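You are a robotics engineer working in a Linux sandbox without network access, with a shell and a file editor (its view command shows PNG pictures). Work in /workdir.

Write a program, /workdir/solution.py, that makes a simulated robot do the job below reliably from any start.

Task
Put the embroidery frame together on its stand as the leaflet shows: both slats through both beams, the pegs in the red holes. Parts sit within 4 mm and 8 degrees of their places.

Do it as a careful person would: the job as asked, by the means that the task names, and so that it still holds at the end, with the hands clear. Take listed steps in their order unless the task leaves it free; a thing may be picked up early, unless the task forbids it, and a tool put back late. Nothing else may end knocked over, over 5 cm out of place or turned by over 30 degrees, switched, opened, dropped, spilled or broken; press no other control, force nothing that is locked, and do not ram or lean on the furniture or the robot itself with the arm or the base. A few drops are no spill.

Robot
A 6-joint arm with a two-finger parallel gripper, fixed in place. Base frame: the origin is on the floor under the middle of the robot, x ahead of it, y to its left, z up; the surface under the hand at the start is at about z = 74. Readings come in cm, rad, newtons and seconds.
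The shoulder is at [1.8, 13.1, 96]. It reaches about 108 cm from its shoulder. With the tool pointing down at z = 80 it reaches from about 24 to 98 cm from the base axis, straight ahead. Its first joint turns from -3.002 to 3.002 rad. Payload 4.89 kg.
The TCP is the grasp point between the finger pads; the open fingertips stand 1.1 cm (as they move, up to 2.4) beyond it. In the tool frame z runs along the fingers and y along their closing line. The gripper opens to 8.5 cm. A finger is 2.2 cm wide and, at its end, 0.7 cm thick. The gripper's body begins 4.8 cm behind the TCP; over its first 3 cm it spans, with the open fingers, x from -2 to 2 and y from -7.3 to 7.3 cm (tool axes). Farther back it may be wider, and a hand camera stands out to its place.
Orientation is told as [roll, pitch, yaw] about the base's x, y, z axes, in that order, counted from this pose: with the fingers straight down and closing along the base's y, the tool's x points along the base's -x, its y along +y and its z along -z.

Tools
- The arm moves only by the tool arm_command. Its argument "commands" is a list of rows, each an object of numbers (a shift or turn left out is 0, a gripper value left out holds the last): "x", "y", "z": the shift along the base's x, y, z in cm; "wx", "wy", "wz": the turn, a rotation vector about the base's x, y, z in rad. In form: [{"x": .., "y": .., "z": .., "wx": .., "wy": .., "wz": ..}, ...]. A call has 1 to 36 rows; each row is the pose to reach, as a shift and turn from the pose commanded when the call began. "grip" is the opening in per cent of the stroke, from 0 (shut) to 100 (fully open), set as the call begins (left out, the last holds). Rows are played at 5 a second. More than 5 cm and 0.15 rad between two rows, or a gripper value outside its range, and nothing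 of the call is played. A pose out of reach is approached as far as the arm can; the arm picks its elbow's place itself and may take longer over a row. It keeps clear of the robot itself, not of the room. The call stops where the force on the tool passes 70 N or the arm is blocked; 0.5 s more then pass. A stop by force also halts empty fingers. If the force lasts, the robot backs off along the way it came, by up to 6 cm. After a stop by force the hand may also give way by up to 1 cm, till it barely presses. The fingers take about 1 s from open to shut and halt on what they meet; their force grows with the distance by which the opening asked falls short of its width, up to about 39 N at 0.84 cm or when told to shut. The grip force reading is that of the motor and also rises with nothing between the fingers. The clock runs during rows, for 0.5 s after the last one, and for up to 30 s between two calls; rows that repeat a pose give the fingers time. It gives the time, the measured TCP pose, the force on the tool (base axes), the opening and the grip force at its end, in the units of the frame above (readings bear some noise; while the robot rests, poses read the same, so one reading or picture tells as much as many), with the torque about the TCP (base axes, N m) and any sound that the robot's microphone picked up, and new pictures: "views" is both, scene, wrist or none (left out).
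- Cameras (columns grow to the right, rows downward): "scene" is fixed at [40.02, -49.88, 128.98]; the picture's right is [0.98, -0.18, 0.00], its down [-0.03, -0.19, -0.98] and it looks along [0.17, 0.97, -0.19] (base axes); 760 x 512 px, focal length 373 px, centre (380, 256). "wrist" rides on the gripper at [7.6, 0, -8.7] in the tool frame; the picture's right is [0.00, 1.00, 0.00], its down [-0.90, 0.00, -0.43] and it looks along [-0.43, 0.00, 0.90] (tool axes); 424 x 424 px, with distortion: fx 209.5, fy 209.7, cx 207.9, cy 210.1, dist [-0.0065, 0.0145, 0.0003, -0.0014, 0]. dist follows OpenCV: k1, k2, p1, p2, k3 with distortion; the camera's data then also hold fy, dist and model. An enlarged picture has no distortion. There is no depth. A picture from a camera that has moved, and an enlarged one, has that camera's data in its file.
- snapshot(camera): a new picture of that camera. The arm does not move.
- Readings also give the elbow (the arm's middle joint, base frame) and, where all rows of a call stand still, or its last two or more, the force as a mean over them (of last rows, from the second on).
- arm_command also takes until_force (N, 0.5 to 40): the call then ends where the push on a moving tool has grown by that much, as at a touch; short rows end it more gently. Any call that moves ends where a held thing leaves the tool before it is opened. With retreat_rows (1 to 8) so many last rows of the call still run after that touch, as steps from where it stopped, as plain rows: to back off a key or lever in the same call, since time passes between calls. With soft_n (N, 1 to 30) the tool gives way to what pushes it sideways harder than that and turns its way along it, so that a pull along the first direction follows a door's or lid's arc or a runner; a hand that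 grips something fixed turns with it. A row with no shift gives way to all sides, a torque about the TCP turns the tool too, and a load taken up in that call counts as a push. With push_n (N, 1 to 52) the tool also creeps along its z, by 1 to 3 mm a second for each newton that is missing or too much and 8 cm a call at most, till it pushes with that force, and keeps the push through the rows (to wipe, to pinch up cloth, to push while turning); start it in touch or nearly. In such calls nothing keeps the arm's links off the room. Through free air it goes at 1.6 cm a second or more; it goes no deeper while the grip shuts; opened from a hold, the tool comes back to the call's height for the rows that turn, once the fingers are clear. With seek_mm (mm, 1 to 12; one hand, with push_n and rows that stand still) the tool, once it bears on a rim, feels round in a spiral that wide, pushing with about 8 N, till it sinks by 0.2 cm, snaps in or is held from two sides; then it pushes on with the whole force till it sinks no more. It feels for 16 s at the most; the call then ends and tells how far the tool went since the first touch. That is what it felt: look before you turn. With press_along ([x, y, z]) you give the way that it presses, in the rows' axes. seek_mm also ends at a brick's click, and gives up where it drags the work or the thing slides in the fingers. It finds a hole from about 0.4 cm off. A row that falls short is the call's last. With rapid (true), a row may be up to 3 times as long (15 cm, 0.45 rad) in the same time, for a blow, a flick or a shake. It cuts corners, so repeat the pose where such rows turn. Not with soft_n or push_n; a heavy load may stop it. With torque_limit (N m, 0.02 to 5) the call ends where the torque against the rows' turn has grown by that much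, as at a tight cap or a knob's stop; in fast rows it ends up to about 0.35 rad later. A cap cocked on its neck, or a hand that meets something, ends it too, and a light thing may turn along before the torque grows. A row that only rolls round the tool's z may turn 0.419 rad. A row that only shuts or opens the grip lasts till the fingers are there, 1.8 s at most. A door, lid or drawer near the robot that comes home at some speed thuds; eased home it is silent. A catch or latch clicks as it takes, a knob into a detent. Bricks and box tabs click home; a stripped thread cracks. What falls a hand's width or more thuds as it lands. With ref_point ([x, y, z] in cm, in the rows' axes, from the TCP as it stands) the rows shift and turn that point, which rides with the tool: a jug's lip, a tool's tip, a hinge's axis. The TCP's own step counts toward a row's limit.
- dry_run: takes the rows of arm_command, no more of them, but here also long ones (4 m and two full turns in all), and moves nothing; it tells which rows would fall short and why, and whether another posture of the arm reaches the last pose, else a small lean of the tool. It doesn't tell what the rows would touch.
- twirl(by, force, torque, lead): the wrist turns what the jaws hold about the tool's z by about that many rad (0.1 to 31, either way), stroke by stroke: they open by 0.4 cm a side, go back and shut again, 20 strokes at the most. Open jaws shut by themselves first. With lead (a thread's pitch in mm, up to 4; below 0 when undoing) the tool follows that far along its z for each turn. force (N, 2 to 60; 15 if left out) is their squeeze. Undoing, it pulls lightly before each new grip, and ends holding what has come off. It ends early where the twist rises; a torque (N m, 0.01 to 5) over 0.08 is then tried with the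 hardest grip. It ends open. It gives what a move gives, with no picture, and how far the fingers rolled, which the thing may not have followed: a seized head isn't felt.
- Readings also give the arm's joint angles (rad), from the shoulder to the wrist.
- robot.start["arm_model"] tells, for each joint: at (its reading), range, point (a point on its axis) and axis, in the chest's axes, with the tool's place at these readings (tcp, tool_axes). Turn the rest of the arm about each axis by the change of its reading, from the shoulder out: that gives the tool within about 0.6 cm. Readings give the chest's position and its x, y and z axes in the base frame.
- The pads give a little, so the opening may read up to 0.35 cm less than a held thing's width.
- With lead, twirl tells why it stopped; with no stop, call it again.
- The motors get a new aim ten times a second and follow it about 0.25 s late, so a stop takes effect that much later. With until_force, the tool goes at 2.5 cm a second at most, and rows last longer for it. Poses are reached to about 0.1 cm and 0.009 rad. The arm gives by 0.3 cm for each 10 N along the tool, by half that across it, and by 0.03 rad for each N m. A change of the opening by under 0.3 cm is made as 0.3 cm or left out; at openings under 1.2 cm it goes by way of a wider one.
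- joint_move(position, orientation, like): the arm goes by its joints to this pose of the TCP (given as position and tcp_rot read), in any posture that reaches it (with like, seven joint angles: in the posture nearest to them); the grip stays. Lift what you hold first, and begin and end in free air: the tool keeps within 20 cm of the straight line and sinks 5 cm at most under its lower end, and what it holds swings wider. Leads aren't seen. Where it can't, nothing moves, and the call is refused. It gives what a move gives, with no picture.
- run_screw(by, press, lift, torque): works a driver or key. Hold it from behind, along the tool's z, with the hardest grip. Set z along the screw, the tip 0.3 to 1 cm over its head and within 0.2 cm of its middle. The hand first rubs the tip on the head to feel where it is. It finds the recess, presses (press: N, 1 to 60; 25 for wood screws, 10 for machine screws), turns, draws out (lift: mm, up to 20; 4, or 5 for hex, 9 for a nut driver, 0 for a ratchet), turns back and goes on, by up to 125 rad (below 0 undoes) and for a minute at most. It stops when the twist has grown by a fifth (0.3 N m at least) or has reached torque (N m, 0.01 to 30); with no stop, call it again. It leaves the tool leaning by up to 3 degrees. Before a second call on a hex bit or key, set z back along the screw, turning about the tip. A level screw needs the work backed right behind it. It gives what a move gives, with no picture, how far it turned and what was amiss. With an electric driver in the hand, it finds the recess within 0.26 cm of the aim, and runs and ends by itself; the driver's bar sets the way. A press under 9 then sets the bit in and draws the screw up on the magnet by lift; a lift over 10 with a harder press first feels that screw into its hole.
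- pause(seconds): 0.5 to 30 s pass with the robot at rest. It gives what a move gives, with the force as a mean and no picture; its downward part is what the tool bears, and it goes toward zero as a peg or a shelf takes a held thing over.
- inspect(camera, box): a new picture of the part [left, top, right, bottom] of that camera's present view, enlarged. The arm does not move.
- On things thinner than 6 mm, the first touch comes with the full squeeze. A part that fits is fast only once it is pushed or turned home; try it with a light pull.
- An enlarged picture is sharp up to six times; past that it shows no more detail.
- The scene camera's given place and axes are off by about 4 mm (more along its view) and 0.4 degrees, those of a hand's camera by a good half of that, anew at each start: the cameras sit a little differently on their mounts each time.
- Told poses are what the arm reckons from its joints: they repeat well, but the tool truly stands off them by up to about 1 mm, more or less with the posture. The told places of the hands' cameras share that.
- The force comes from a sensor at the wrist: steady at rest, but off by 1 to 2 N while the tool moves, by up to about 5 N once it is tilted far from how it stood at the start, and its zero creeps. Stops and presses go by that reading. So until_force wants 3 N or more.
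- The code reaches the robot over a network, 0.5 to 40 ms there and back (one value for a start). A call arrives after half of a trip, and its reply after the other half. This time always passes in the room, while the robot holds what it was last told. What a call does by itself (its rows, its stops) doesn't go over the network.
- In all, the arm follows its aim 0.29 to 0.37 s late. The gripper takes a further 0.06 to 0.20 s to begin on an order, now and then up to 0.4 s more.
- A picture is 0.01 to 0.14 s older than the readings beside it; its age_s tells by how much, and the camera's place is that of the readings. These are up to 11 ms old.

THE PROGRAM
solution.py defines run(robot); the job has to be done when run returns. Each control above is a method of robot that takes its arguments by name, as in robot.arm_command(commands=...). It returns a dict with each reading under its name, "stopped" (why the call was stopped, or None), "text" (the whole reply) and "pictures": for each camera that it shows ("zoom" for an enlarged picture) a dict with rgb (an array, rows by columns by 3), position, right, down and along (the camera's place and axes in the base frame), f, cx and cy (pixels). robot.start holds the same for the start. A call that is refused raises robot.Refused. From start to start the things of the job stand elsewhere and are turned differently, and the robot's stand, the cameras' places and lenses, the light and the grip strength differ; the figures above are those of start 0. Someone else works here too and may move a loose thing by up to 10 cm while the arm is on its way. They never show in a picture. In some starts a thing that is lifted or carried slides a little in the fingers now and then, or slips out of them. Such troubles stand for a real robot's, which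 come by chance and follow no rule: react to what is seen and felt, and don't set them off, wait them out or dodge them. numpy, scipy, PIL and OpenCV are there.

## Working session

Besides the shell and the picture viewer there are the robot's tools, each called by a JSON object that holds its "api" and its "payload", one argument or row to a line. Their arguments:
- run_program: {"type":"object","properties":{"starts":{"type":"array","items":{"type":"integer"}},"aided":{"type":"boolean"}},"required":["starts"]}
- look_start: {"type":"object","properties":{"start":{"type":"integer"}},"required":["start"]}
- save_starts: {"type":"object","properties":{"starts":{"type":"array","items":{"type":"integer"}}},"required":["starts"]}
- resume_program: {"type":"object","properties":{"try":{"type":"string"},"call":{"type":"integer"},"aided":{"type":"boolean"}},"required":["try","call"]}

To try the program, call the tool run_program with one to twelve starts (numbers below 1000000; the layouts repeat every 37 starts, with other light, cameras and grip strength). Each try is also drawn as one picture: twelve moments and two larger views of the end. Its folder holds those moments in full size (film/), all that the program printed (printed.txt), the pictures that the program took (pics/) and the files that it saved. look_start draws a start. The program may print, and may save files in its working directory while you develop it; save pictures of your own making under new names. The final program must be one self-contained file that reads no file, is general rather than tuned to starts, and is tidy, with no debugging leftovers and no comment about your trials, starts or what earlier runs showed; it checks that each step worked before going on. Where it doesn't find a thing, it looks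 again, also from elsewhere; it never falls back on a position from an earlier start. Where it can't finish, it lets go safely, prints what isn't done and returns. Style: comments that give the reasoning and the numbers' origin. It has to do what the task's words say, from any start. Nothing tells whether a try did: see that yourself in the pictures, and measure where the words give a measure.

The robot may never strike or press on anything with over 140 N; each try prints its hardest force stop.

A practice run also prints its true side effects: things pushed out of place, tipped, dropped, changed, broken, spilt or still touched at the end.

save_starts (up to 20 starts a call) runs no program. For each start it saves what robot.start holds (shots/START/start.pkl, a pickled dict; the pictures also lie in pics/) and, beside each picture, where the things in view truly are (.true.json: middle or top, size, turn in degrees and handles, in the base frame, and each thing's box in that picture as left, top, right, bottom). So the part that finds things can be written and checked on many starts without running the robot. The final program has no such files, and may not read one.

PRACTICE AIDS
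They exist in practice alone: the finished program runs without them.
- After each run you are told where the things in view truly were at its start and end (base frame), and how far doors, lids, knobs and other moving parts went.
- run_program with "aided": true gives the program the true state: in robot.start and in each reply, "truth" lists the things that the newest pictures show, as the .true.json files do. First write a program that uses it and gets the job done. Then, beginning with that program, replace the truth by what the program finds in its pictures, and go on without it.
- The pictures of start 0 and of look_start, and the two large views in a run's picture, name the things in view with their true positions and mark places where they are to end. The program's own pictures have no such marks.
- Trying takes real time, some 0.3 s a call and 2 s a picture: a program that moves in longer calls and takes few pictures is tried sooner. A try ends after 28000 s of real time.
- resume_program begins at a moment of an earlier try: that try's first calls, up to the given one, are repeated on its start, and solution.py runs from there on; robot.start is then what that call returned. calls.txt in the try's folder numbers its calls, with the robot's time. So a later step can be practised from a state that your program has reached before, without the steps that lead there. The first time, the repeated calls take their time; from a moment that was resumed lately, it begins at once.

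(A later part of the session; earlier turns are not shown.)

```bash
cd /workdir && cat src/30_vision.py src/35_finding.py
```

```text
# ----------------------------------------------------------------------------
# Seeing
# ----------------------------------------------------------------------------

def log_chroma(rgb):
    logs = np.log(cv2.GaussianBlur(rgb.astype(np.float32), (0, 0), 0.8) + 6)
    return logs[..., [0, 2]] - logs[..., [1]]


def classify(rgb, balance):
    """Each pixel's material, by its hue around grey, which shade hardly changes."""
    grey, table = balance
    chroma = log_chroma(rgb) - grey
    hue = np.degrees(np.arctan2(chroma[..., 1], chroma[..., 0]))
    strength = np.linalg.norm(chroma, axis=2)
    light = cv2.GaussianBlur(rgb[..., 1], (0, 0), 0.8) / table
    labels = np.full(hue.shape, OTHER, np.uint8)
    labels[(strength < 0.13) & (light > 1.25)] = WHITE
    labels[(hue < -112) & (strength > 0.09)] = GREEN
    labels[(hue > -92) & (hue < -54) & (strength > 0.17)] = WOOD
    labels[(hue >= -54) & (hue < -18) & (strength > 0.1)] = BROWN
    labels[(hue >= -54) & (hue < -40) & (strength > 0.17) & (light > 1.15)] = WOOD
    labels[(hue > -22) & (hue < 16) & (strength > 0.5)] = RED
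    labels[(hue > -34) & (hue < 0) & (strength > 0.7)] = RED    # lit by the wood beside it
    labels[(hue > 105) & (hue < 165) & (strength > 0.22)] = BLUE
    return labels


class Lens:
    """A camera's true seat and white balance, shared by all its pictures."""

    def __init__(self, seat):
        self.seat = seat
        self.balance, self.evidence = (np.zeros(2), 100.0), 0

    def weigh(self, rgb):
        """Take grey and the brightness from the green table top, till enough of it was seen."""
        chroma = log_chroma(rgb)
        green = (chroma[..., 0] < -0.1) & (chroma[..., 1] < -0.02) & (rgb[..., 1] > 35)
        if green.mean() > self.evidence and self.evidence < 0.25:
            # In any light, grey lies this far from the table's green.
            self.balance = np.median(chroma[green], axis=0) + (0.23, 0.14), np.median(rgb[green][:, 1])
            self.evidence = green.mean()


class View:
    """A picture without distortion, and the pose of what carried the camera."""

    def __init__(self, picture, lens, carrier, gap, things):
        self.lens, self.carrier = lens, carrier
        self.things = things        # whatever may hide something in it
        self.rgb = np.asarray(picture["rgb"], np.float32)
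        self.f, self.centre = picture["f"], np.array([picture["cx"], picture["cy"]])
        self.size = np.array(self.rgb.shape[1::-1])
        self.labels = classify(self.rgb, lens.balance)
        for piece in hand_pieces(gap):
            uv = self.pixels(apply(inverse(lens.seat), piece))
            outline = cv2.convexHull(np.clip(uv, -2e4, 2e4).astype(np.int32))
            cv2.fillConvexPoly(self.labels, outline, HAND)
            cv2.polylines(self.labels, [outline], True, HAND, int(0.02 * self.f))

    @property
    def camera(self):
        return self.carrier @ self.lens.seat

    @property
    def eye(self):
        return self.camera[:3, 3]

    def pixels(self, local):
        return self.centre + self.f * local[..., :2] / np.maximum(local[..., 2:], 0.5)

    def project(self, points):
        return self.pixels(apply(inverse(self.camera), points))

    def rays(self, uv):
        uv = np.atleast_2d(uv)
        return np.c_[(uv - self.centre) / self.f, np.ones(len(uv))] @ self.camera[:3, :3].T

    def on_plane(self, uv, z):
        """Where the rays of these pixels meet the level z."""
        eye, rays = self.eye, self.rays(uv)
        return eye + rays * ((z - eye[2]) / np.minimum(rays[:, 2], -1e-3))[:, None]

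    def label_at(self, uv):
        """What lies outside the picture counts as hidden by the hand."""
        ij = np.rint(uv).astype(int)
        inside = ((ij >= 0) & (ij < self.size)).all(-1)
        ij = np.clip(ij, 0, self.size - 1)
        return np.where(inside, self.labels[ij[..., 1], ij[..., 0]], HAND)


def within(outline, uv, margin=0.0):
    """Which pixels lie inside a convex outline, or less than margin outside it."""
    sides = np.roll(outline, -1, axis=0) - outline
    normals = sides[:, ::-1] * (1, -1) / (np.linalg.norm(sides, axis=1)[:, None] + 1e-9)
    return (uv @ normals.T - (outline * normals).sum(1)).max(1) < margin


def outlines(view, thing):
    """Each patch of a thing that may show, with its outline's corners in own axes and in pixels."""
    to_camera = inverse(view.camera) @ thing.pose
    from_above = inverse(to_camera)[2, 3] > thing.shape.bounds[1, 2]
    for patch in thing.shape.patches:
        points = patch.points[apply(to_camera, patch.points)[:, 2] > 1.0]
        if len(points) > 2 and (from_above or not patch.painted):
            uv = view.pixels(apply(to_camera, points))
            order = cv2.convexHull(uv.astype(np.float32), returnPoints=False)[:, 0]
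            if len(order) > 2:
                yield patch, points[order], uv[order]


def outline_samples(view, thing):
    """Points on a thing's visible outlines: (own coordinates, pixel, normal, rounding, colour)."""
    to_camera = inverse(view.camera) @ thing.pose
    others = [other for other in view.things if other is not thing]
    patches = list(outlines(view, thing))
    # No edge shows against the same colour: other patches of the thing, or a slat's rings.
    alike = patches + [outline for other in others if thing.shape is PEG and other.shape is SLAT
                       for outline in outlines(view, other)]
    samples = []
    for patch, points, uv in patches:
        sides = np.roll(uv, -1, axis=0) - uv
        lengths = np.linalg.norm(sides, axis=1) + 1e-9
        ends = np.cumsum(lengths)
        along = np.arange(0.5, ends[-1], np.clip(ends[-1] / 60, 2.0, 6.0))
        side = np.searchsorted(ends, along)
        share = (1 - (ends[side] - along) / lengths[side])[:, None]
        # Even steps in the picture are even steps of 1 / depth.
        nearness = 1 / apply(to_camera, points)[:, 2:]
        a, b = (1 - share) * nearness[side], share * np.roll(nearness, -1, axis=0)[side]
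        own = (a * points[side] + b * np.roll(points, -1, axis=0)[side]) / (a + b)
        normal = (sides[:, ::-1] * (1, -1) / lengths[:, None])[side]
        rounding = patch.rounding * view.f * (a + b)[:, 0]
        at = uv[side] + share * sides[side] + normal * rounding[:, None]
        keep = np.all([view.label_at(at + k * normal) != HAND for k in (-4, 4)], axis=0)
        for other, _, other_uv in alike:
            if other is not patch and other.colour == patch.colour:
                margin = 3 if other.painted else other.rounding * view.f * nearness.mean()
                keep &= ~within(other_uv, at + 2 * normal, margin)
        beside = view.eye + view.rays(at + 3 * normal) / (a + b)
        for other in others:
            entry = other.entry(view.eye, beside)
            keep &= (entry > 0.99) & ~(np.isfinite(entry) & (other.shape.colour == patch.colour))
        # Seen at a glancing angle, the flat end of a peg's head mirrors what is behind it.
        if thing.shape is PEG and 0 < -unit(inverse(to_camera)[:3, 3] + PEG_HEAD * EX)[0] < 0.5:
            keep &= own[:, 0] > 0.1 - PEG_HEAD
        samples.append((own[keep], at[keep], normal[keep], rounding[keep], np.full(keep.sum(), patch.colour)))
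    return [np.concatenate(column) for column in zip(*samples)]


def find_edges(view, at, normal, colour, reach):
    """For each outline sample, how many pixels out its colour truly ends; NaN if nowhere near."""
    half = int(np.ceil(reach)) + 6
    steps = np.arange(-half, half + 1)
    labels = view.label_at(at[:, None] + steps[:, None] * normal[:, None])
    # At a glancing angle the brown varnish mirrors the table and turns the hue of wood.
    alike = (labels == colour[:, None]) | ((labels == WOOD) & (colour[:, None] == BROWN))
    own, foreign = np.cumsum(alike, axis=1), np.cumsum(~alike & (labels != HAND), axis=1)
    # Three pixels of the colour on the inner side, three of another on the outer.
    k = np.arange(4, len(steps) - 4)
    quality = own[:, k] - own[:, k - 3] + foreign[:, k + 3] - foreign[:, k]
    best = np.argmax(quality - 1.5 * np.abs(steps[k]) / half, axis=1)
    found = quality[np.arange(len(at)), best] >= 5
    rough = steps[k][best] + 0.5
    # The steepest change from the inner to the outer colour places the edge within a pixel.
    fine = np.arange(-5, 5.01, 0.5)
    tangent = normal[:, ::-1] * (1, -1)
    line = at[:, None] + (rough[:, None] + fine)[..., None] * normal[:, None]
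    profile = sum(cv2.remap(view.rgb, (line + s * tangent[:, None]).astype(np.float32), None,
                            cv2.INTER_LINEAR, borderMode=cv2.BORDER_REPLICATE) for s in (-1, 0, 1))
    change = profile[:, -6:-2].mean(1) - profile[:, 2:6].mean(1)
    slope = gaussian_filter1d(np.einsum("nsc,nc->ns", profile, change), 1.4, axis=1, order=1)
    peak = 5 + np.argmax(slope[:, 5:-5], axis=1)
    before, top, after = (slope[np.arange(len(at)), peak + s] for s in (-1, 0, 1))
    found &= (top >= before) & (top >= after)
    offset = rough + fine[peak] + 0.25 * (before - after) / np.minimum(before - 2 * top + after, -1e-9)
    return np.where(found & (np.abs(offset) < reach + 1), offset, np.nan)


class Edges:
    """The edges of one thing found in one view, and how they change with its pose."""

    def __init__(self, view, thing, reach):
        self.view, self.thing = view, thing
        self.own, self.kinds, self.found = np.zeros((0, 3)), np.zeros(0, int), np.zeros(0, bool)
        self.scale = view.f / np.linalg.norm(thing.position - view.eye)  # pixels a cm
        samples = outline_samples(view, thing)
        if samples and len(samples[0]):
            own, at, normal, rounding, colour = samples
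            self.scale = view.f / np.median(apply(inverse(view.camera) @ thing.pose, own)[:, 2])
            offset = find_edges(view, at, normal, colour, max(reach * self.scale, 1.5))
            self.found = ok = ~np.isnan(offset)
            self.own, self.normal = own[ok], normal[ok]
            self.seen = ((at * normal).sum(1) + offset - rounding)[ok]
            # Ends are short but tell as much as sides do, so they are kept apart.
            along = view.project(apply(thing.pose, own + 0.1 * EX)) - view.project(apply(thing.pose, own))
            is_end = np.abs((along * normal).sum(1)) > 0.6 * np.linalg.norm(along, axis=1)
            self.kinds = 2 * colour + is_end

    def matches(self):
        """For each outline sample, whether the picture has an edge right there."""
        close = self.found.copy()
        if close.any():
            close[self.found] = np.abs(self.misfit()[0]) < max(0.06 * self.scale, 1.2)
        return close

    def misfit(self):
        """Pixels off, and their change with a nudge of the thing and of the camera."""
        to_camera = inverse(self.view.camera) @ self.thing.pose
        local = apply(to_camera, self.own)
        off = (self.view.pixels(local) * self.normal).sum(1) - self.seen
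        pull = np.c_[self.normal, -(self.normal * local[:, :2]).sum(1) / local[:, 2]]
        pull *= self.view.f / local[:, 2:]
        own_pull = pull @ to_camera[:3, :3]
        return off, np.c_[own_pull, np.cross(self.own, own_pull)], -np.c_[pull, np.cross(local, pull)]


def fit(things, views, slack, reaches=(0.6, 0.3, 0.15, 0.1), lens=None):
    """Move things till their outlines match the views; gives the share of outline that does.

    slack tells how far each of a thing's six freedoms is expected to be off, and the
    reaches how far (cm) an edge is looked for in each round. With a lens, that
    camera's seat is adjusted as well.
    """
    starts = [thing.pose for thing in things] + ([CAMERA] if lens else [])
    # The hand's camera is said to be off by some 2.5 mm and 0.25 degrees.
    stiffness = 1 / np.r_[np.tile(slack, len(things)), [0.25] * 3 + [0.004] * 3 if lens else []] ** 2
    for reach in reaches:
        edges = [(k, Edges(view, thing, reach)) for k, thing in enumerate(things) for view in views]
        for _ in range(4):
            now = [thing.pose for thing in things] + ([lens.seat] if lens else [])
            moved = [inverse(a) @ b for a, b in zip(starts, now)]
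            normal = np.diag(stiffness)
            right = -stiffness * np.concatenate([np.r_[m[:3, 3], rotvec(m)] for m in moved])
            for k, found in edges:
                if len(found.own):
                    off, by_thing, by_camera = found.misfit()
                    rows = np.zeros((len(off), len(stiffness)))
                    rows[:, 6 * k:6 * k + 6] = by_thing
                    if lens:
                        rows[:, -6:] = by_camera
                    # Neighbouring samples err alike, so each counts as good to a pixel only.
                    weights = 1 / (1 + (off / max(0.25 * reach * found.scale, 0.5)) ** 2)
                    normal += rows.T @ (rows * weights[:, None])
                    right -= rows.T @ (weights * off)
            step = np.linalg.solve(normal, right).reshape(-1, 6)
            for thing, change in zip(things, step):
                thing.pose = nudged(thing.pose, change)
            if lens:
                lens.seat = nudged(lens.seat, step[-1])
    kinds = np.concatenate([found.kinds for _, found in edges])
    matches = np.concatenate([found.matches() for _, found in edges])
    groups = [matches[kinds == kind] for kind in set(kinds)]
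    weights = [min(len(group), 8) for group in groups]
    return sum(w * group.mean() for w, group in zip(weights, groups)) / max(sum(weights), 12)


# ----------------------------------------------------------------------------
# Finding things
# ----------------------------------------------------------------------------

# How far a pose may be off (shifts, then turns, in the thing's own axes).
RESTING = (1.0, 1.0, 1e-3, 1e-4, 1e-4, 0.2)     # it lies level on something known
STANDING = (1e-3, 1.0, 1.0, 1e-4, 1e-4, 1e-4)   # a peg on one of its ends
ANYHOW = (1.0, 1.0, 1.0, 0.05, 0.1, 0.2)
ROUGHLY = (1.5, 0.8, 0.4, 0.2, 0.1)             # reaches for a first guess
LIKELY, SURE = 0.45, 0.65                       # shares of an outline that match

# The table is mapped in cells of 1 cm, all round what the arm reaches.
MAP_HALF = 140
MAP_CELLS = np.stack(np.meshgrid(*[np.arange(-MAP_HALF, MAP_HALF + 1.0)] * 2, indexing="ij"), axis=2)


def from_above(views, z):
    """The map of what shows at the level z, each cell from the nearest view that has it."""
    points = np.dstack([MAP_CELLS, np.full(MAP_CELLS.shape[:2], z)])
    labels, nearest = np.full(points.shape[:2], HAND), np.full(points.shape[:2], np.inf)
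    for view in views:
        seen, away = view.label_at(view.project(points)), np.linalg.norm(points - view.eye, axis=2)
        better = (seen != HAND) & (away < nearest)
        labels[better], nearest[better] = seen[better], away[better]
    return labels


def best_rectangle(evidence, inner, outer):
    """The pose at which a rectangle is fullest of evidence and its rim emptiest; and the score.

    Evidence runs from -1 to 1, and so does the score.
    """
    best = (-np.inf, None)
    offsets = MAP_CELLS[MAP_HALF - 28:MAP_HALF + 29, MAP_HALF - 28:MAP_HALF + 29]
    symmetric = inner[1][0] == -inner[1][1]
    for yaw in np.radians(np.arange(0, 180 if symmetric else 360, 4)):
        own = offsets @ rot(yaw * UP)[:2, :2]
        inside, around = (np.all((own > np.array(box)[:, 0]) & (own < np.array(box)[:, 1]), axis=2)
                          for box in (inner, outer))
        rim = around & ~inside
        score = cv2.filter2D(evidence.astype(np.float32), -1, (inside / inside.sum() - rim / rim.sum()) / 2)
        cell = np.unravel_index(score.argmax(), score.shape)
        if score[cell] > best[0]:
            best = (score[cell], flat_pose((*MAP_CELLS[cell], TABLE_Z), yaw))
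    return best


def find_fixtures(views):
    """The leaflet, stand, slat rest and peg block, as far as the views show them."""
    found = []
    for shape, colour, level in ((LEAFLET, WHITE, 0), (STAND, BROWN, 2), (REST, BROWN, 1), (BLOCK, BROWN, 2)):
        labels = from_above(views, TABLE_Z + level)
        evidence = (labels == colour) * 1.0 - (labels == GREEN)
        if shape is LEAFLET:    # only its lower edge is at the table's level
            inner, outer = ((-20.6, 20.6), (0, 3)), ((-33, 33), (-2, 3))
        else:
            inner = shape.bounds.T[:2]
            outer = inner + (-2, 2)
            evidence += 0.5 * (labels == WOOD) * (shape is not BLOCK)     # parts may lie on it
        cells = np.c_[MAP_CELLS[evidence > 0], np.full((evidence > 0).sum(), TABLE_Z + level)]
        explained = [np.isfinite(thing.entry(view.eye, cells)) for thing in found for view in views]
        evidence[evidence > 0] *= ~np.any(explained, axis=0)
        score, place = best_rectangle(evidence, inner, outer)
        if score > 0.5:
            found.append(Thing(shape, place))
            fit(found[-1:], views, RESTING, ROUGHLY)
    return found


def blobs(view, colour, known):
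    """The patches of a colour, but for those on known things (the leaflet has red and blue too)."""
    count, index, stats, _ = cv2.connectedComponentsWithStats((view.labels == colour).astype(np.uint8))
    for k in np.flatnonzero(stats[1:, cv2.CC_STAT_AREA] >= 8) + 1:
        blob = np.argwhere(index == k)[:, ::-1]
        ground = view.on_plane(blob[::1 + len(blob) // 50], TABLE_Z)
        explained = [np.isfinite(thing.entry(view.eye, ground)) for thing in known
                     if thing.shape is LEAFLET or colour == thing.shape.patches[-1].colour]
        if np.mean(np.any(explained, axis=0)) < 0.8:
            yield blob


def footprint(view, blob, z):
    """Middle, bearing, length and width of a blob, if it lies at the level z."""
    middle, sides, angle = cv2.minAreaRect(view.on_plane(blob, z)[:, :2].astype(np.float32))
    return np.array([*middle, z]), np.radians(angle + 90 * (sides[1] > sides[0])), max(sides), min(sides)


def beam_guesses(view, known):
    """A beam is known by its blue strip, 12 by 2 cm."""
    for blob in blobs(view, BLUE, known):
        _, _, length, width = footprint(view, blob, TABLE_Z + 3.1)
        if 9 < length < 17 and length > 3 * width:
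            guesses = []
            for floor, slack in ((0, RESTING), (CRADLE_FLOOR, RESTING), (2, ANYHOW)):
                middle, yaw, _, _ = footprint(view, blob, TABLE_Z + floor + 2 * BEAM_HALF[2])
                guesses.append((flat_pose(middle - BEAM_HALF[2] * UP, yaw), slack))
            yield BEAM, guesses


def is_ring(view, blob):
    """A slat's red ring has wood on two opposite sides."""
    middle, _, length, _ = footprint(view, blob, TABLE_Z + 2.7)
    wood = view.label_at(view.project(middle + circle(1.7, 24))) == WOOD
    return length < 3.0 and (wood[:12] & wood[12:]).sum() >= 2


def slat_guesses(view, known):
    """A slat is known by two red rings with wood between them."""
    rings = [blob.mean(0) for blob in blobs(view, RED, known) if is_ring(view, blob)]
    for pair in itertools.combinations(rings, 2):
        a, b = view.on_plane(pair, TABLE_Z + 2.7)
        between = view.label_at(np.linspace(*pair, 30)[3:-3])
        if 11 < np.linalg.norm(a - b) < 16.5 and (between == WOOD).mean() > 0.6:
            guesses = []
            for floor, slack in ((REST.bounds[1, 2], RESTING), (BEAM_TOP, RESTING), (0, RESTING), (2, ANYHOW), (5, ANYHOW)):
                a, b = view.on_plane(pair, TABLE_Z + floor + 2 * SLAT_HALF[2])
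                guesses.append((flat_pose((a + b) / 2 - SLAT_HALF[2] * UP, bearing(b - a)), slack))
            yield SLAT, guesses


def upright(position):
    """The pose of a peg that stands pin down."""
    return pose(position, np.c_[-UP, EY, EX])


def peg_guesses(view, known):
    """Any other red blob of about its size may be a peg, lying either way or standing in the block."""
    for blob in blobs(view, RED, known):
        if is_ring(view, blob):
            continue
        sight = np.linspace(*view.on_plane([blob.mean(0)] * 2, np.array([TABLE_Z, TABLE_Z + 5])), 10)
        supports = [thing.shape for thing in known
                    if thing.shape in (STAND, REST, BLOCK) and thing.gap_to(sight).min() < 0.5]
        guesses = []
        for floor in {0} | {shape.boxes[0, 2, 1] for shape in supports}:
            middle, yaw, length, _ = footprint(view, blob, TABLE_Z + floor + PEG_RADIUS)
            if 1.2 < length < 7:
                # The shoulder is 0.7 cm from the middle of the whole peg, whose thin pin may not show.
                ahead = np.clip(PEG_HEAD - length / 2, 0.7, 1.5)
                guesses += [(flat_pose(middle + ahead * heading(way), way), RESTING) for way in (yaw, yaw + np.pi)]
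                if floor and BLOCK in supports:
                    middle = footprint(view, blob, TABLE_Z + floor + PEG_HEAD / 2)[0]
                    guesses.append((upright(middle - PEG_HEAD / 2 * UP), STANDING))
        yield PEG, guesses


def best_of(view, shape, guesses):
    """The guess that fits best, with its slack and its share of matching outline."""
    best = None
    for place, slack in guesses:
        part = Thing(shape, place, slack)
        # A free pose fits a little better than a resting one even where the part does rest.
        part.share = fit([part], [view], slack, ROUGHLY[shape is PEG:]) - 0.08 * (slack is ANYHOW)
        part.sharpness = view.f / np.linalg.norm(part.position - view.eye)
        if best is None or part.share > best.share:
            best = part
        if best.share > 0.9 and shape is not PEG:
            break
    return best


def find_parts(view, known):
    """The beams, slats and pegs that a view shows beside the known things."""
    found = []
    for guesser in (beam_guesses, slat_guesses, peg_guesses):
        view.things = known + found
        for shape, guesses in guesser(view, view.things):
            part = best_of(view, shape, guesses)
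            if part and part.share > LIKELY:
                found.append(part)
    view.things = known + found
    return found
```

```bash
cd /workdir && cat src/40_arm.py src/50_bench.py
```

```text
# ----------------------------------------------------------------------------
# The arm
# ----------------------------------------------------------------------------

# Sizes and joint ranges are those that robot.start["arm_model"] tells.
SHOULDER = np.array([6.0, 0.0, 96.0])   # on the first joint's axis
ARM_LENGTH = 42.5 + 39.2
ARM_FOLDED = 14.0
SIDE_OFFSET = 13.4
WRIST_LINK = 10.0
HAND_LENGTH = 24.2
ROLL_RANGE = 2.98                       # of the last joint's 3.054
DOWN = np.diag([-1.0, 1.0, -1.0])       # the tool's axes at roll = pitch = yaw = 0

MAX_ROWS = 36
ROW_TURN = 0.12                         # a row may turn by 0.15 rad and shift by 5 cm
# Paces in cm a row. A stop comes a good row late, and the arm takes 7 N for each
# mm of that, so where a touch is expected it creeps.
BRISK, GUARDED, CREEP = 4.0, 0.5, 0.12
TOUCH = 4.0                             # N; clear of the sensor's 1 to 2 N of drift


class Trouble(Exception):
    """A step did not go as expected. The job looks again and goes on from what it sees."""


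class Posture:
    """How the arm stands for a pose of the tool."""

    def __init__(self, tool):
        fingers = tool[:3, 2]
        wrist = tool[:3, 3] - HAND_LENGTH * fingers
        radius = max(np.hypot(*(wrist - SHOULDER)[:2]), SIDE_OFFSET)
        side = heading(bearing(wrist - SHOULDER) - np.arcsin(SIDE_OFFSET / radius) + np.pi / 2)
        link = unit(np.cross(fingers, side))
        knee = wrist - WRIST_LINK * link
        forearm = knee - SIDE_OFFSET * side
        stretch = np.linalg.norm(forearm - SHOULDER)
        self.roll = np.arctan2(np.cross(tool[:3, 0], link) @ fingers, -link @ tool[:3, 0])
        self.spare = min(ARM_LENGTH - stretch, stretch - 2 * ARM_FOLDED, 50 * (ROLL_RANGE - abs(self.roll)))
        joints = [wrist, (wrist + knee) / 2, knee, (knee + forearm) / 2, forearm]
        self.balls = np.c_[joints, np.full(len(joints), 6.0)]


def round_base(tool):
    """A pose as radius, bearing, height, lean (two numbers) and spin about the fingers.

    Even steps of these swing the arm round its base, and never past the last joint's stop.
    """
    out = tool[:3, 3] - SHOULDER
    rotation = rot(-bearing(out) * UP) @ tool[:3, :3]
    lean = turn_between(-UP, rotation[:, 2])
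    roll = Posture(tool).roll
    spin = wrapped(bearing((lean.T @ rotation @ DOWN)[:, 0]) + roll) - roll
    return np.r_[np.hypot(*out[:2]), bearing(out), tool[2, 3], rotvec(lean)[:2], spin]


def from_base(radius, angle, height, lean_x, lean_y, spin):
    position = SHOULDER + radius * heading(angle) + (height - SHOULDER[2]) * UP
    return pose(position, rot(angle * UP) @ rot((lean_x, lean_y, 0)) @ rot(spin * UP) @ DOWN)


def swing(a, b):
    """Poses a row apart, between two given by round_base."""
    change = np.abs(b - a)
    length = np.linalg.norm([change[0], change[1] * max(a[0], b[0]), change[2]])
    turn = np.hypot(*change[3:5]) + change[1] + change[5]
    count = int(np.ceil(max(length / BRISK, turn / ROW_TURN)))
    return [from_base(*(a + (b - a) * (k + 1) / count)) for k in range(count)]


def straight(a, b, pace):
    turn = rotvec(b[:3, :3] @ a[:3, :3].T)
    count = max(1, int(np.ceil(max(distance(a, b) / pace, np.linalg.norm(turn) * 15 / pace))))
    return [pose(a[:3, 3] + s * (b[:3, 3] - a[:3, 3]), rot(s * turn) @ a[:3, :3])
            for s in np.arange(1, count + 1) / count]


class Arm:
    """Moves the tool, keeps track of what it holds, and takes pictures."""

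    def __init__(self, robot):
        self.robot, self.lens = robot, Lens(CAMERA)
        self.held = self.in_hand = None
        self.opening = FULL_GAP     # how wide the fingers were last opened
        self.note(robot.start)
        self.aim = self.pose        # the pose last commanded, which rows count from

    def note(self, reply):
        rotation = Rotation.from_euler("xyz", reply["tcp_rot"]).as_matrix() @ DOWN
        self.pose, self.gap = pose(reply["position"], rotation), reply["finger_gap"]
        if self.held:
            self.held.pose = self.pose @ self.in_hand

    def follow(self, poses, gap=None, **options):
        """Go through these poses; False if a touch or anything else ended it early."""
        poses = poses + (poses[-1:] or [self.aim])      # the tool lags by a row or two
        if gap is not None:
            options["grip"] = float(np.clip(100 * gap / 8.5, 0, 100))
            self.opening = gap or self.opening
        for first in range(0, len(poses), MAX_ROWS):
            batch, gap_before = poses[first:first + MAX_ROWS], self.gap
            moves = [np.r_[p[:3, 3] - self.aim[:3, 3], rotvec(p[:3, :3] @ self.aim[:3, :3].T)] for p in batch]
            rows = [dict(zip(("x", "y", "z", "wx", "wy", "wz"), move.tolist())) for move in moves]
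            reply = self.robot.arm_command(commands=rows, **options)
            self.note(reply)
            self.aim = batch[-1]
            cut_short = reply["stopped"] or distance(self.pose, self.aim) > 0.6
            if cut_short:
                kept_turn = angle_between(self.pose, self.aim) < 0.012
                self.aim = pose(self.pose[:3, 3], (self.aim if kept_turn else self.pose)[:3, :3])
            if self.held and self.gap < gap_before - 0.5:
                name, self.held = self.held.shape.name, None
                raise Trouble(f"the {name} slipped out of the fingers")
            if cut_short:
                return False
        return True

    def feel(self, goal, pace=GUARDED, force=TOUCH, gap=None):
        """A straight move that ends at a touch; True if nothing was met."""
        if gap is None and distance(self.aim, goal) < 0.02 and angle_between(self.aim, goal) < 0.001:
            return True
        return self.follow(straight(self.aim, goal, pace), gap, until_force=force)

    def set_gap(self, gap):
        self.follow([self.aim], gap)

    def picture(self, things, target=None, radius=None):
        """The hand camera's view without distortion: all of it, or a ball enlarged."""
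        size = 424      # pixels; the focal length is about half of that
        centre, half = np.full(2, size / 2), size / 2
        if target is not None:
            x, y, depth = apply(inverse(self.pose @ self.lens.seat), target)
            half = np.clip(size / 2 * radius / depth, size / 12 + 1, size / 2)
            centre = np.clip(centre + size / 2 * np.array([x, y]) / depth, half, size - half)
        box = np.r_[centre - half, centre + half].round().astype(int).tolist()
        picture = self.robot.inspect(camera="wrist", box=box)["pictures"]["zoom"]
        self.lens.weigh(picture["rgb"])
        return View(picture, self.lens, self.pose, self.gap, things)


# ----------------------------------------------------------------------------
# The bench: where things are, and where there is room
# ----------------------------------------------------------------------------

HEADROOM = TABLE_Z + 10.5       # above the finished frame (9 cm) and whatever lies about
ROBOT_BODY = Thing(Shape("robot", BLOCK.patches, [((-25, 22), (-25, 25), (0, 115))]), pose())

# A place in the frame is a shape, an end of the stand (x) and a side of it (y).
PLACES = ([(BEAM, 0, side) for side in (-1, 1)] + [(SLAT, end, 0) for end in (-1, 1)]
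          + [(PEG, end, side) for end in (-1, 1) for side in (-1, 1)])


def bulk(gap, shape=None, in_hand=None):
    """Balls in the tool's axes for the hand, and for a part in it."""
    hand = hand_balls(round(min(gap, FULL_GAP), 1))
    if shape is None:
        return hand
    return np.vstack([hand, np.c_[apply(in_hand, shape.filling), np.zeros(len(shape.filling))]])


def lowest(tool, balls):
    return (apply(tool, balls[:, :3])[:, 2] - balls[:, 3]).min()


def above(tool, balls):
    """The pose straight above at which the hand is clear of all low things."""
    return shifted(tool, max(HEADROOM - lowest(tool, balls), 0) * UP)


def is_gone(view, part):
    """Whether a view shows a part's place, but not the part."""
    points = part.spine()
    labels = view.label_at(view.project(points))
    shown = labels != HAND
    for other in view.things:
        shown &= other.entry(view.eye, points) > 1
    colours = [patch.colour for patch in part.shape.patches]
    return shown.mean() > 0.6 and np.isin(labels[shown], colours).mean() < 0.4


class Bench:
    def __init__(self):
        self.fixtures, self.loose = [], []
        self.fitted = {}                # the part in each filled place
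        self.green = np.zeros(MAP_CELLS.shape[:2], np.uint8)
        self.fence = None

    @property
    def settled(self):
        return self.fixtures + list(self.fitted.values())

    @property
    def things(self):
        return self.settled + self.loose

    @property
    def stand(self):
        return next((thing for thing in self.fixtures if thing.shape is STAND), None)

    def map_table(self, views):
        """Note where bare table shows. Walls may stand right behind it, so the arm keeps over it."""
        bare = (from_above(views, TABLE_Z) == GREEN).astype(np.uint8)
        self.green |= cv2.morphologyEx(bare, cv2.MORPH_OPEN, np.ones((5, 5)))
        self.fence = ConvexHull(np.vstack([MAP_CELLS[self.green > 0], (SHOULDER + circle(50))[:, :2]])).equations

    def study(self, views):
        self.map_table(views)
        found = find_fixtures(views)
        for thing in found:     # the stand's x is counted away from the robot
            if thing.shape is STAND and thing.axis @ (thing.position - SHOULDER) < 0:
                thing.pose = reversed_ends(thing.pose)
        self.fixtures = list({thing.shape: thing for thing in self.fixtures + found}.values())
        for view in views:
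            self.note_parts(view)

    def note_parts(self, view):
        """Bring the loose parts up to date with a view; gives those that it shows."""
        found = [part for part in find_parts(view, self.settled)
                 if np.hypot(*(part.position - SHOULDER)[:2]) < ARM_LENGTH + HAND_LENGTH + 5]
        kept, stale = [], []
        for old in self.loose:
            twins = [new for new in found if np.mean(old.gap_to(new.spine()) < 0.4) > 0.3]
            if not twins and not is_gone(view, old):
                kept.append(old)
            elif len(twins) == 1 and distance(old.pose, twins[0].pose) < 3 and (
                    old.share * old.sharpness > twins[0].share * twins[0].sharpness) and (
                    distance(old.pose, twins[0].pose) < 0.8 or old.shape is PEG and old.share > twins[0].share):
                kept.append(old)        # it has not moved, and was seen better before
                stale += twins
        self.loose = kept + [part for part in found if part not in stale]
        return found

    def goal(self, place):
        """The pose of the part in a place, from what carries it as that truly lies."""
        shape, end, side = place
        if shape is BEAM:
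            return self.stand.pose @ pose((0, side * CRADLE_Y, CRADLE_FLOOR + BEAM_HALF[2]))
        if shape is SLAT:
            a, b = (apply(self.fitted[BEAM, 0, k].pose, end * SLOT_X * EX) for k in (-1, 1))
            return flat_pose((a + b) / 2, bearing(b - a))
        slat = self.fitted[SLAT, end, 0].pose
        return slat @ upright((side * RING_X, 0, SLAT_HALF[2]))

    def tolerance(self, place):
        """The task allows 4 mm. Till it is pegged, a slat has to leave its red holes free of the beams."""
        pegged = any((PEG, place[1], side) in self.fitted for side in (-1, 1))
        return 0.2 if place[0] is SLAT and not pegged else 0.33

    def slot_of(self, part):
        """The place into which a slat is threaded, if only by its tip; or None."""
        if part.shape is SLAT and all(place in self.fitted for place in PLACES[:2]):
            for place in PLACES[2:4]:
                line = apply(inverse(self.goal(place)), part.spine())
                if ((np.abs(np.abs(line[:, 0]) - CRADLE_Y) < BEAM_HALF[1]) & (np.hypot(*line[:, 1:].T) < 0.8)).any():
                    return place
        return None

    def gaps(self, points, without=(), horizon=9.0):
        """Each point's distance from the nearest thing or wall, as far as the horizon."""
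        gaps = np.minimum(horizon, -(points[:, :2] @ self.fence[:, :2].T + self.fence[:, 2]).max(1))
        for thing in self.things + [ROBOT_BODY]:
            if thing not in without:
                own = apply(inverse(thing.pose), points)
                near = ((own > thing.shape.bounds[0] - horizon) & (own < thing.shape.bounds[1] + horizon)).all(1)
                # The leaflet is thin card and only roughly measured: it gets a wider berth.
                gaps[near] = np.minimum(gaps[near], thing.gap_to(points[near]) - 1.0 * (thing.shape is LEAFLET))
        return gaps

    def room(self, tool, balls, without=()):
        """The least distance of hand and wrist from anything; below 0 if they cannot be there."""
        posture = Posture(tool)
        if posture.spare < 0.5 or min(lowest(tool, balls), lowest(pose(), posture.balls)) < TABLE_Z:
            return -1.0
        return min((self.gaps(apply(tool, balls[:, :3]), without, 7.5) - balls[:, 3]).min(),
                   (self.gaps(posture.balls[:, :3], without) - posture.balls[:, 3]).min())

    def room_down(self, tool, balls, without=()):
        """The least room on the way straight down to a pose."""
        room = np.inf
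        for height in (0, 0.8, 1.8, 3.2, 5, above(tool, balls)[2, 3] - tool[2, 3]):
            room = min(room, self.room(shifted(tool, height * UP), balls, without))
            if room < 0:
                break
        return room

    def route(self, start, goal, balls):
        """A free way between two poses above the low things: direct, higher, or drawn in; or None."""
        a, b = round_base(start), round_base(goal)
        margin = min(1.0, self.room(start, balls) - 0.1, self.room(goal, balls) - 0.1)
        detours = [[np.r_[min(p[0], radius), p[1], max(a[2], b[2]) + rise, p[3:]] for p in (a, b)]
                   for rise in (0, 6, 14, 24) for radius in (110, 88, 80, 68, 55)]
        for detour in [[]] + detours:
            stops = [a] + detour + [b]
            path = [tool for leg in zip(stops, stops[1:]) for tool in swing(*leg)]
            if all(lowest(tool, balls) > HEADROOM - 0.5 and self.room(tool, balls) > margin for tool in path):
                return path
        return None

    def free_spots(self, part):
        """Where a part can be laid by: a slat across the beams, else on bare table in easy reach."""
        if part.shape is SLAT and all((BEAM, 0, side) in self.fitted for side in (-1, 1)):
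            for x, way in itertools.product((0, -3, 3), (-1, 1)):
                yield self.stand.pose @ flat_pose((x, 0, BEAM_TOP + SLAT_HALF[2]), way * np.pi / 2)
        margin = 5.0    # for the fingers, and for a peg that rolls a little
        bare = cv2.erode(self.green, np.ones((7, 7)))
        level = TABLE_Z + part.shape.bounds[1, 2]
        spots = [SHOULDER + radius * heading(angle) + (level - SHOULDER[2]) * UP
                 for radius in range(52, 86, 4) for angle in np.arange(-np.pi, np.pi, 0.06)]
        for spot in sorted(spots, key=lambda spot: np.linalg.norm(spot - part.position)):
            for turn in (0.6, -0.6, 1.2, -1.2, 1.9, -1.9, 2.6, -2.6):
                place = flat_pose(spot, bearing(spot - SHOULDER) + turn)
                line = Thing(part.shape, place).spine()
                cells = np.rint(line[:, :2]).astype(int) + MAP_HALF
                if (bare[cells[:, 0], cells[:, 1]].all() and self.gaps(line, [part]).min() > margin
                        and self.stand.gap_to(line).min() > 2 * margin):
                    yield place
```

```bash
cd /workdir && cat src/60_plans.py; cat my/dbg.py; cat my/mk.sh my/d.sh
```

```text
# ----------------------------------------------------------------------------
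# Choosing how to take a part
# ----------------------------------------------------------------------------

SLAT_START = 25.8       # a slat this far out of its place has its tip just before the first beam
SNUG = 0.12             # the least room that the fingers are given
AWKWARD = 5.5           # rather than fit a part at this cost, it is first laid somewhere better


def width(shape):
    return 2 * shape.bounds[1, 1]


class Hold:
    """A way to hold a part that lies along x, with the tool's pose in the part's axes.

    The pads sit at along, with their lowest corner at depth. The fingers lean forward
    by pitch and sideways by roll, and come askew by skew (degrees).
    """

    def __init__(self, shape, cost, along, depth, pitch, roll=0, skew=0):
        self.cost, self.along = cost, along
        pitch, roll, skew = np.radians([pitch, roll, skew])
        fingers, forward = np.sin(pitch) * EX - np.cos(pitch) * UP, np.cos(pitch) * EX + np.sin(pitch) * UP
        # The last 2.2 cm of a pad are a square; this is its middle.
        middle = (depth + 1.1 * (np.cos(pitch) + abs(np.sin(pitch)))) * UP
        tool = pose(middle - (fingertip(width(shape)) - 1.1) * fingers,
                    np.c_[forward, np.cross(fingers, forward), fingers])
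        self.tool = pose(along * EX, rot(roll * EX) @ rot(skew * UP)) @ tool
        self.span = width(shape) / np.cos(skew) + 2.2 * abs(np.tan(skew))


def by_cost(holds):
    return sorted(holds, key=lambda hold: hold.cost)


# Holds that will do for fitting. A beam is taken near its middle. A slat is taken at its
# rear end, which stays outside the frame; for more reach, across the diagonal of its
# section (17 degrees), where the squeeze does not twist it. A peg is taken by its head with the fingers
# leaning toward the pin, so that they still point downward once it is stood up.
FITTING_HOLDS = {
    BEAM: by_cost(Hold(BEAM, abs(along) / 4 + abs(pitch) / 20 + 2 * (depth > 0), along, depth, pitch)
                  for along in (0, -3, 3, -6, 6) for depth in (-0.25, 0.55) for pitch in (0, 15, -15, 30)),
    SLAT: by_cost(Hold(SLAT, abs(pitch) / 10 + abs(roll) / 6 + 4 * (depth + 0.9), -12.4, depth, pitch, roll)
                  for depth in (-0.9, -0.6, -0.28) for pitch in (0, 10, -10, 20, -20) for roll in (0, 17, -17)),
    PEG: by_cost(Hold(PEG, abs(pitch - 50) / 10 + 3 * (along < -2), along, -0.56, pitch)
                 for along in (-2.0, -2.4) for pitch in (50, 43, 57, 36)),
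}

# Holds that only serve to bring a part to where it can be taken properly.
FETCHING_HOLDS = {
    shape: by_cost(Hold(shape, abs(along - centre) / 5 + abs(pitch) / 25 + abs(roll) / 10 + abs(skew) / 10 + k,
                        along, depth, pitch, roll, skew)
                   for along in alongs for k, depth in enumerate(depths) for pitch in (0, 20, -20, 40, -40)
                   for roll in rolls for skew in skews)
    for shape, centre, alongs, depths, rolls, skews in (
        (BEAM, 0, (0, -5, 5, -9, 9), (-0.25, 0.55), (0, 10, -10, 20, -20), (0,)),
        (SLAT, 0, (0, -5, 5, -12.4, 12.4), (-0.9, -0.5, -0.28), (0, 10, -10, 20, -20, 28, -28), (0,)),
        (PEG, -1.5, (-1.5, -0.5, -2.5), (-0.56, -0.3, -0.12), (0, 7, -7, 14, -14), (0, 25, -25)))}


def lying_frames(part):
    """The poses of a part that look alike and that a hold may be counted from."""
    if part.shape is PEG and abs(part.axis[2]) > 0.8:
        return [nudged(part.pose, (0, 0, 0, turn, 0, 0)) for turn in np.radians(np.arange(0, 360, 30))]
    if part.shape is PEG:
        side = unit(np.cross(UP, part.axis))
        return [pose(part.position, np.c_[part.axis, side, np.cross(part.axis, side)])]
    return [part.pose, reversed_ends(part.pose)]


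def goal_frames(shape, goal, side):
    """The poses that fill a place. The hand comes to a peg's hole from inside the frame."""
    if shape is PEG:
        return [nudged(goal, (0, 0, 0, np.pi * (side > 0) + turn, 0, 0))
                for turn in np.radians([0, 15, -15, 28, -28, 40, -40])]
    return [goal, reversed_ends(goal)]


Plan = collections.namedtuple("Plan", "cost frame hold gap goal")


def crowding(room):
    """What it costs to work with little room."""
    return 4 * max(0.75 - room, 0) if room > SNUG else np.inf


def ways_to_take(bench, part, hold):
    """(cost, frame, opening) for each way round that a hold can be had."""
    for frame in lying_frames(part):
        tool, best = frame @ hold.tool, (-np.inf, None)
        if Posture(tool).spare < 0.5:
            continue
        for play in (0.8, 0.5, 0.25):
            gap = hold.span + 2 * play
            if best[0] < play:
                best = max(best, (min(play, bench.room_down(tool, bulk(gap), [part])), gap))
        if best[0] > SNUG:
            yield crowding(best[0]) + 0.3 * max(4 - Posture(tool).spare, 0), frame, best[1]


def cost_to_leave(bench, part, hold, goal, run_up=0.0):
    """What it costs to bring a held part to its goal, lengthwise for the last run_up, and let go."""
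    tool, hand = goal @ hold.tool, bulk(hold.span + 1.0)
    start = shifted(tool, -run_up * goal[:3, 0])
    room = bench.room_down(tool, hand, [part])
    if run_up and room > SNUG:
        room = min(room, *(bench.room(step, hand, [part]) for step in straight(start, tool, 3.0)))
    if run_up == SLAT_START and room > SNUG:
        room = min(room, bench.room_down(start, bulk(hold.span, SLAT, inverse(hold.tool)), [part]))
    return crowding(room) + 0.3 * max(4 - min(Posture(tool).spare, Posture(start).spare), 0)


def plan_fitting(bench, part, goals):
    """The best way to take a part and fit it, or None."""
    best, threaded = None, bench.slot_of(part)
    for hold in FITTING_HOLDS[part.shape]:
        if best and hold.cost >= best.cost:
            break
        ways = sorted(ways_to_take(bench, part, hold), key=lambda way: way[0])
        for (cost, frame, gap), goal in itertools.product(ways if threaded else ways[:1], goals):
            run_up = SLAT_START * (part.shape is SLAT)
            if threaded:    # it can only slide on from where it is
                if frame[:3, 0] @ goal[:3, 0] < 0:
                    continue
                run_up = (goal[:3, 3] - frame[:3, 3]) @ goal[:3, 0]
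            cost += hold.cost + cost_to_leave(bench, part, hold, goal, run_up)
            if cost < (best.cost if best else np.inf):
                best = Plan(cost, frame, hold, gap, goal)
    return best


def plan_fetching(bench, part, goals):
    """A way to lay a part where it can be taken for fitting, or None."""
    ways = []
    for hold in FETCHING_HOLDS[part.shape]:
        if len(ways) >= 4 and hold.cost >= ways[3].cost:
            break
        ways += [Plan(hold.cost + cost, frame, hold, gap, None) for cost, frame, gap in ways_to_take(bench, part, hold)]
        ways.sort(key=lambda way: way.cost)
    here = part.pose
    for spot in itertools.islice(bench.free_spots(part), 300 * bool(ways)):
        way = next((way for way in ways[:4] if cost_to_leave(bench, part, way.hold, spot) < 1), None)
        part.pose = spot
        good = way and plan_fitting(bench, part, goals)
        part.pose = here
        if good and good.cost < AWKWARD:
            return way._replace(goal=spot)
    return None




# ---- development only ----
import pickle as _pk, time as _tm
_LOG = []
def desc(T): return '%s y%.2f t%s' % (np.round(T[:3, 3], 2), np.degrees(bearing(T[:3, 0])), np.round(np.degrees(np.arcsin(np.clip(T[2, :2],-1,1))), 2))
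def d6(T): return '%s %s' % (np.round(T[:3, 3], 2), np.round(np.degrees(rotvec(T)), 2))
np.set_printoptions(suppress=True)
import sys as _sys, builtins as _bi
_F = open('dbg.txt', 'w', buffering=1)
def dp(*a): _bi.print(*a, file=_F)
def print(*a): dp('>>>>', *a); _bi.print('#%d' % _R[0].n, *a)
_R = []
def _where(k=2):
    f = _sys._getframe(k); n = []
    while f and len(n) < 4:
        if f.f_code.co_name not in ('follow', 'feel', 'set_gap', '_take', '_pic', '<listcomp>', '<genexpr>'): n.append(f.f_code.co_name)
        f = f.f_back
    return '<'.join(n[:3])
class _Robot:
    def __init__(s, r): s.r = r; s.start = r.start; s.Refused = r.Refused; s.n = 0; s.last = r.start; _R[:] = [s]
    def __getattr__(s, name):
        def call(**kw):
            s.n += 1; rep = getattr(s.r, name)(**kw)
            if name == 'inspect':
                s.pic = (s.n, rep['pictures']['zoom'], rep.get('truth'))
            elif 'position' in rep:
                s.last = rep
                extra = [l for l in rep['text'].split('\n') if ':' in l and l.split(':')[0] not in ('clock','position','tcp_rot','contact_force','torque','finger_gap','finger_force','joint angles','elbow','joints allow a turn about the tool\'s z of','chest position','chest axes') or ':' not in l]
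                dp(' #%d t%.0f %s r%d %s gap %.2f F%s %s' % (s.n, rep['clock'], _where(), len(kw.get('commands', [])), rep['position'], rep['finger_gap'], rep['contact_force'], ' '.join(extra).replace('the force on the tool changed by as much as was asked; the commanded pose now lies on the row\'s line, as far along as the tool got','TOUCH')[:200]))
            return rep
        return call
_picture = Arm.picture
def _pic(self, things, target=None, radius=None):
    v = _picture(self, things, target, radius); n, p, truth = self.robot.pic
    v.rec = dict(n=n, where=_where(), picture={k: p[k] for k in ('rgb', 'f', 'cx', 'cy')}, truth=truth, carrier=self.pose, gap=self.gap, seat=self.lens.seat, balance=self.lens.balance,
                 things=[(t.shape.name, t.pose.copy()) for t in things], fits=[])
    _LOG.append(v.rec); dp(' #%d picture %s' % (n, v.rec['where'])); return v
Arm.picture = _pic
_fit = fit
def fit(things, views, slack, *a, **k):
    before = [t.pose for t in things]; q = _fit(things, views, slack, *a, **k)
    for t, b in zip(things, before):
        views[-1].rec['fits'].append((t.shape.name, b, t.pose.copy(), q, _where()))
        if _where().split('<')[0] not in ('best_of','weed'): dp('    fit %s %s q%.2f %s moved %s' % (_where().split('<')[0], t.shape.name, q, desc(t.pose), d6(inverse(b) @ t.pose)))
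    return q
_Jtake = Job.take
def _take(self, part, plan):
    t = plan.hold.tool
    dp('== take %s at %s cost %.1f along %.1f fingers %s gap %.1f goal %s' % (part.shape.name, desc(plan.frame), plan.cost, plan.hold.along, np.round(t[:3, 2], 2), plan.gap, desc(plan.goal)))
    _Jtake(self, part, plan); dp('   in hand off', d6(t @ self.arm.in_hand))
Job.take = _take
_Jg = Job.gauge
def gauge(self):
    v = _Jg(self); return v
_note = Bench.note_parts
def _np(self, view):
    f = _note(self, view)
    for t in f: view.rec['fits'].append((t.shape.name, t.pose, t.pose.copy(), t.share, 'found'))
    dp('    found', '; '.join('%s %s q%.2f' % (t.shape.name, desc(t.pose), t.share) for t in f), '| loose', ''.join(t.shape.name[0] for t in self.loose)); return f
Bench.note_parts = _np
_cal = Job.calibrate
def calibrate(self):
    _cal(self); dp('== seat', np.round((inverse(CAMERA) @ self.arm.lens.seat)[:3, 3], 2), np.round(rotvec(inverse(CAMERA) @ self.arm.lens.seat), 4))
Job.calibrate = calibrate
MAX_TROUBLES = 4
_run = run
def run(robot):
    try: _run(_Robot(robot))
    finally: _pk.dump(_LOG, open('log.pkl', 'wb'))
#!/bin/bash
# mk.sh [final]
cd /workdir
if [ "$1" = final ]; then cat src/[0-9]*.py > solution.py; else cat src/[0-9]*.py my/dbg.py > solution.py; fi
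python -m py_compile solution.py && rm -rf __pycache__; wc -l solution.py
#!/bin/bash
# d.sh RUN from to : condensed debug log
f=$(ls -d /workdir/runs/$1*|head -1)/dbg.txt
awk -v a=$2 -v b=$3 '/^ #[0-9]+ /{n=substr($1,2)+0} n>=a&&n<=b' $f | grep -v "${4:-found\|picture\|find_fix\|survey}" | sed 's/<carry_on.*<run//; s/<carry_on//; s/<fill//; s/ gap / g/; s/mean force.*//; s/  */ /g; s/\[ /[/g; s/-0\.\([] ]\)/0\1/g; s/ 0\.\([] ]\)/ 0\1/g; s/stopped in //' | cut -c1-${5:-190}
```

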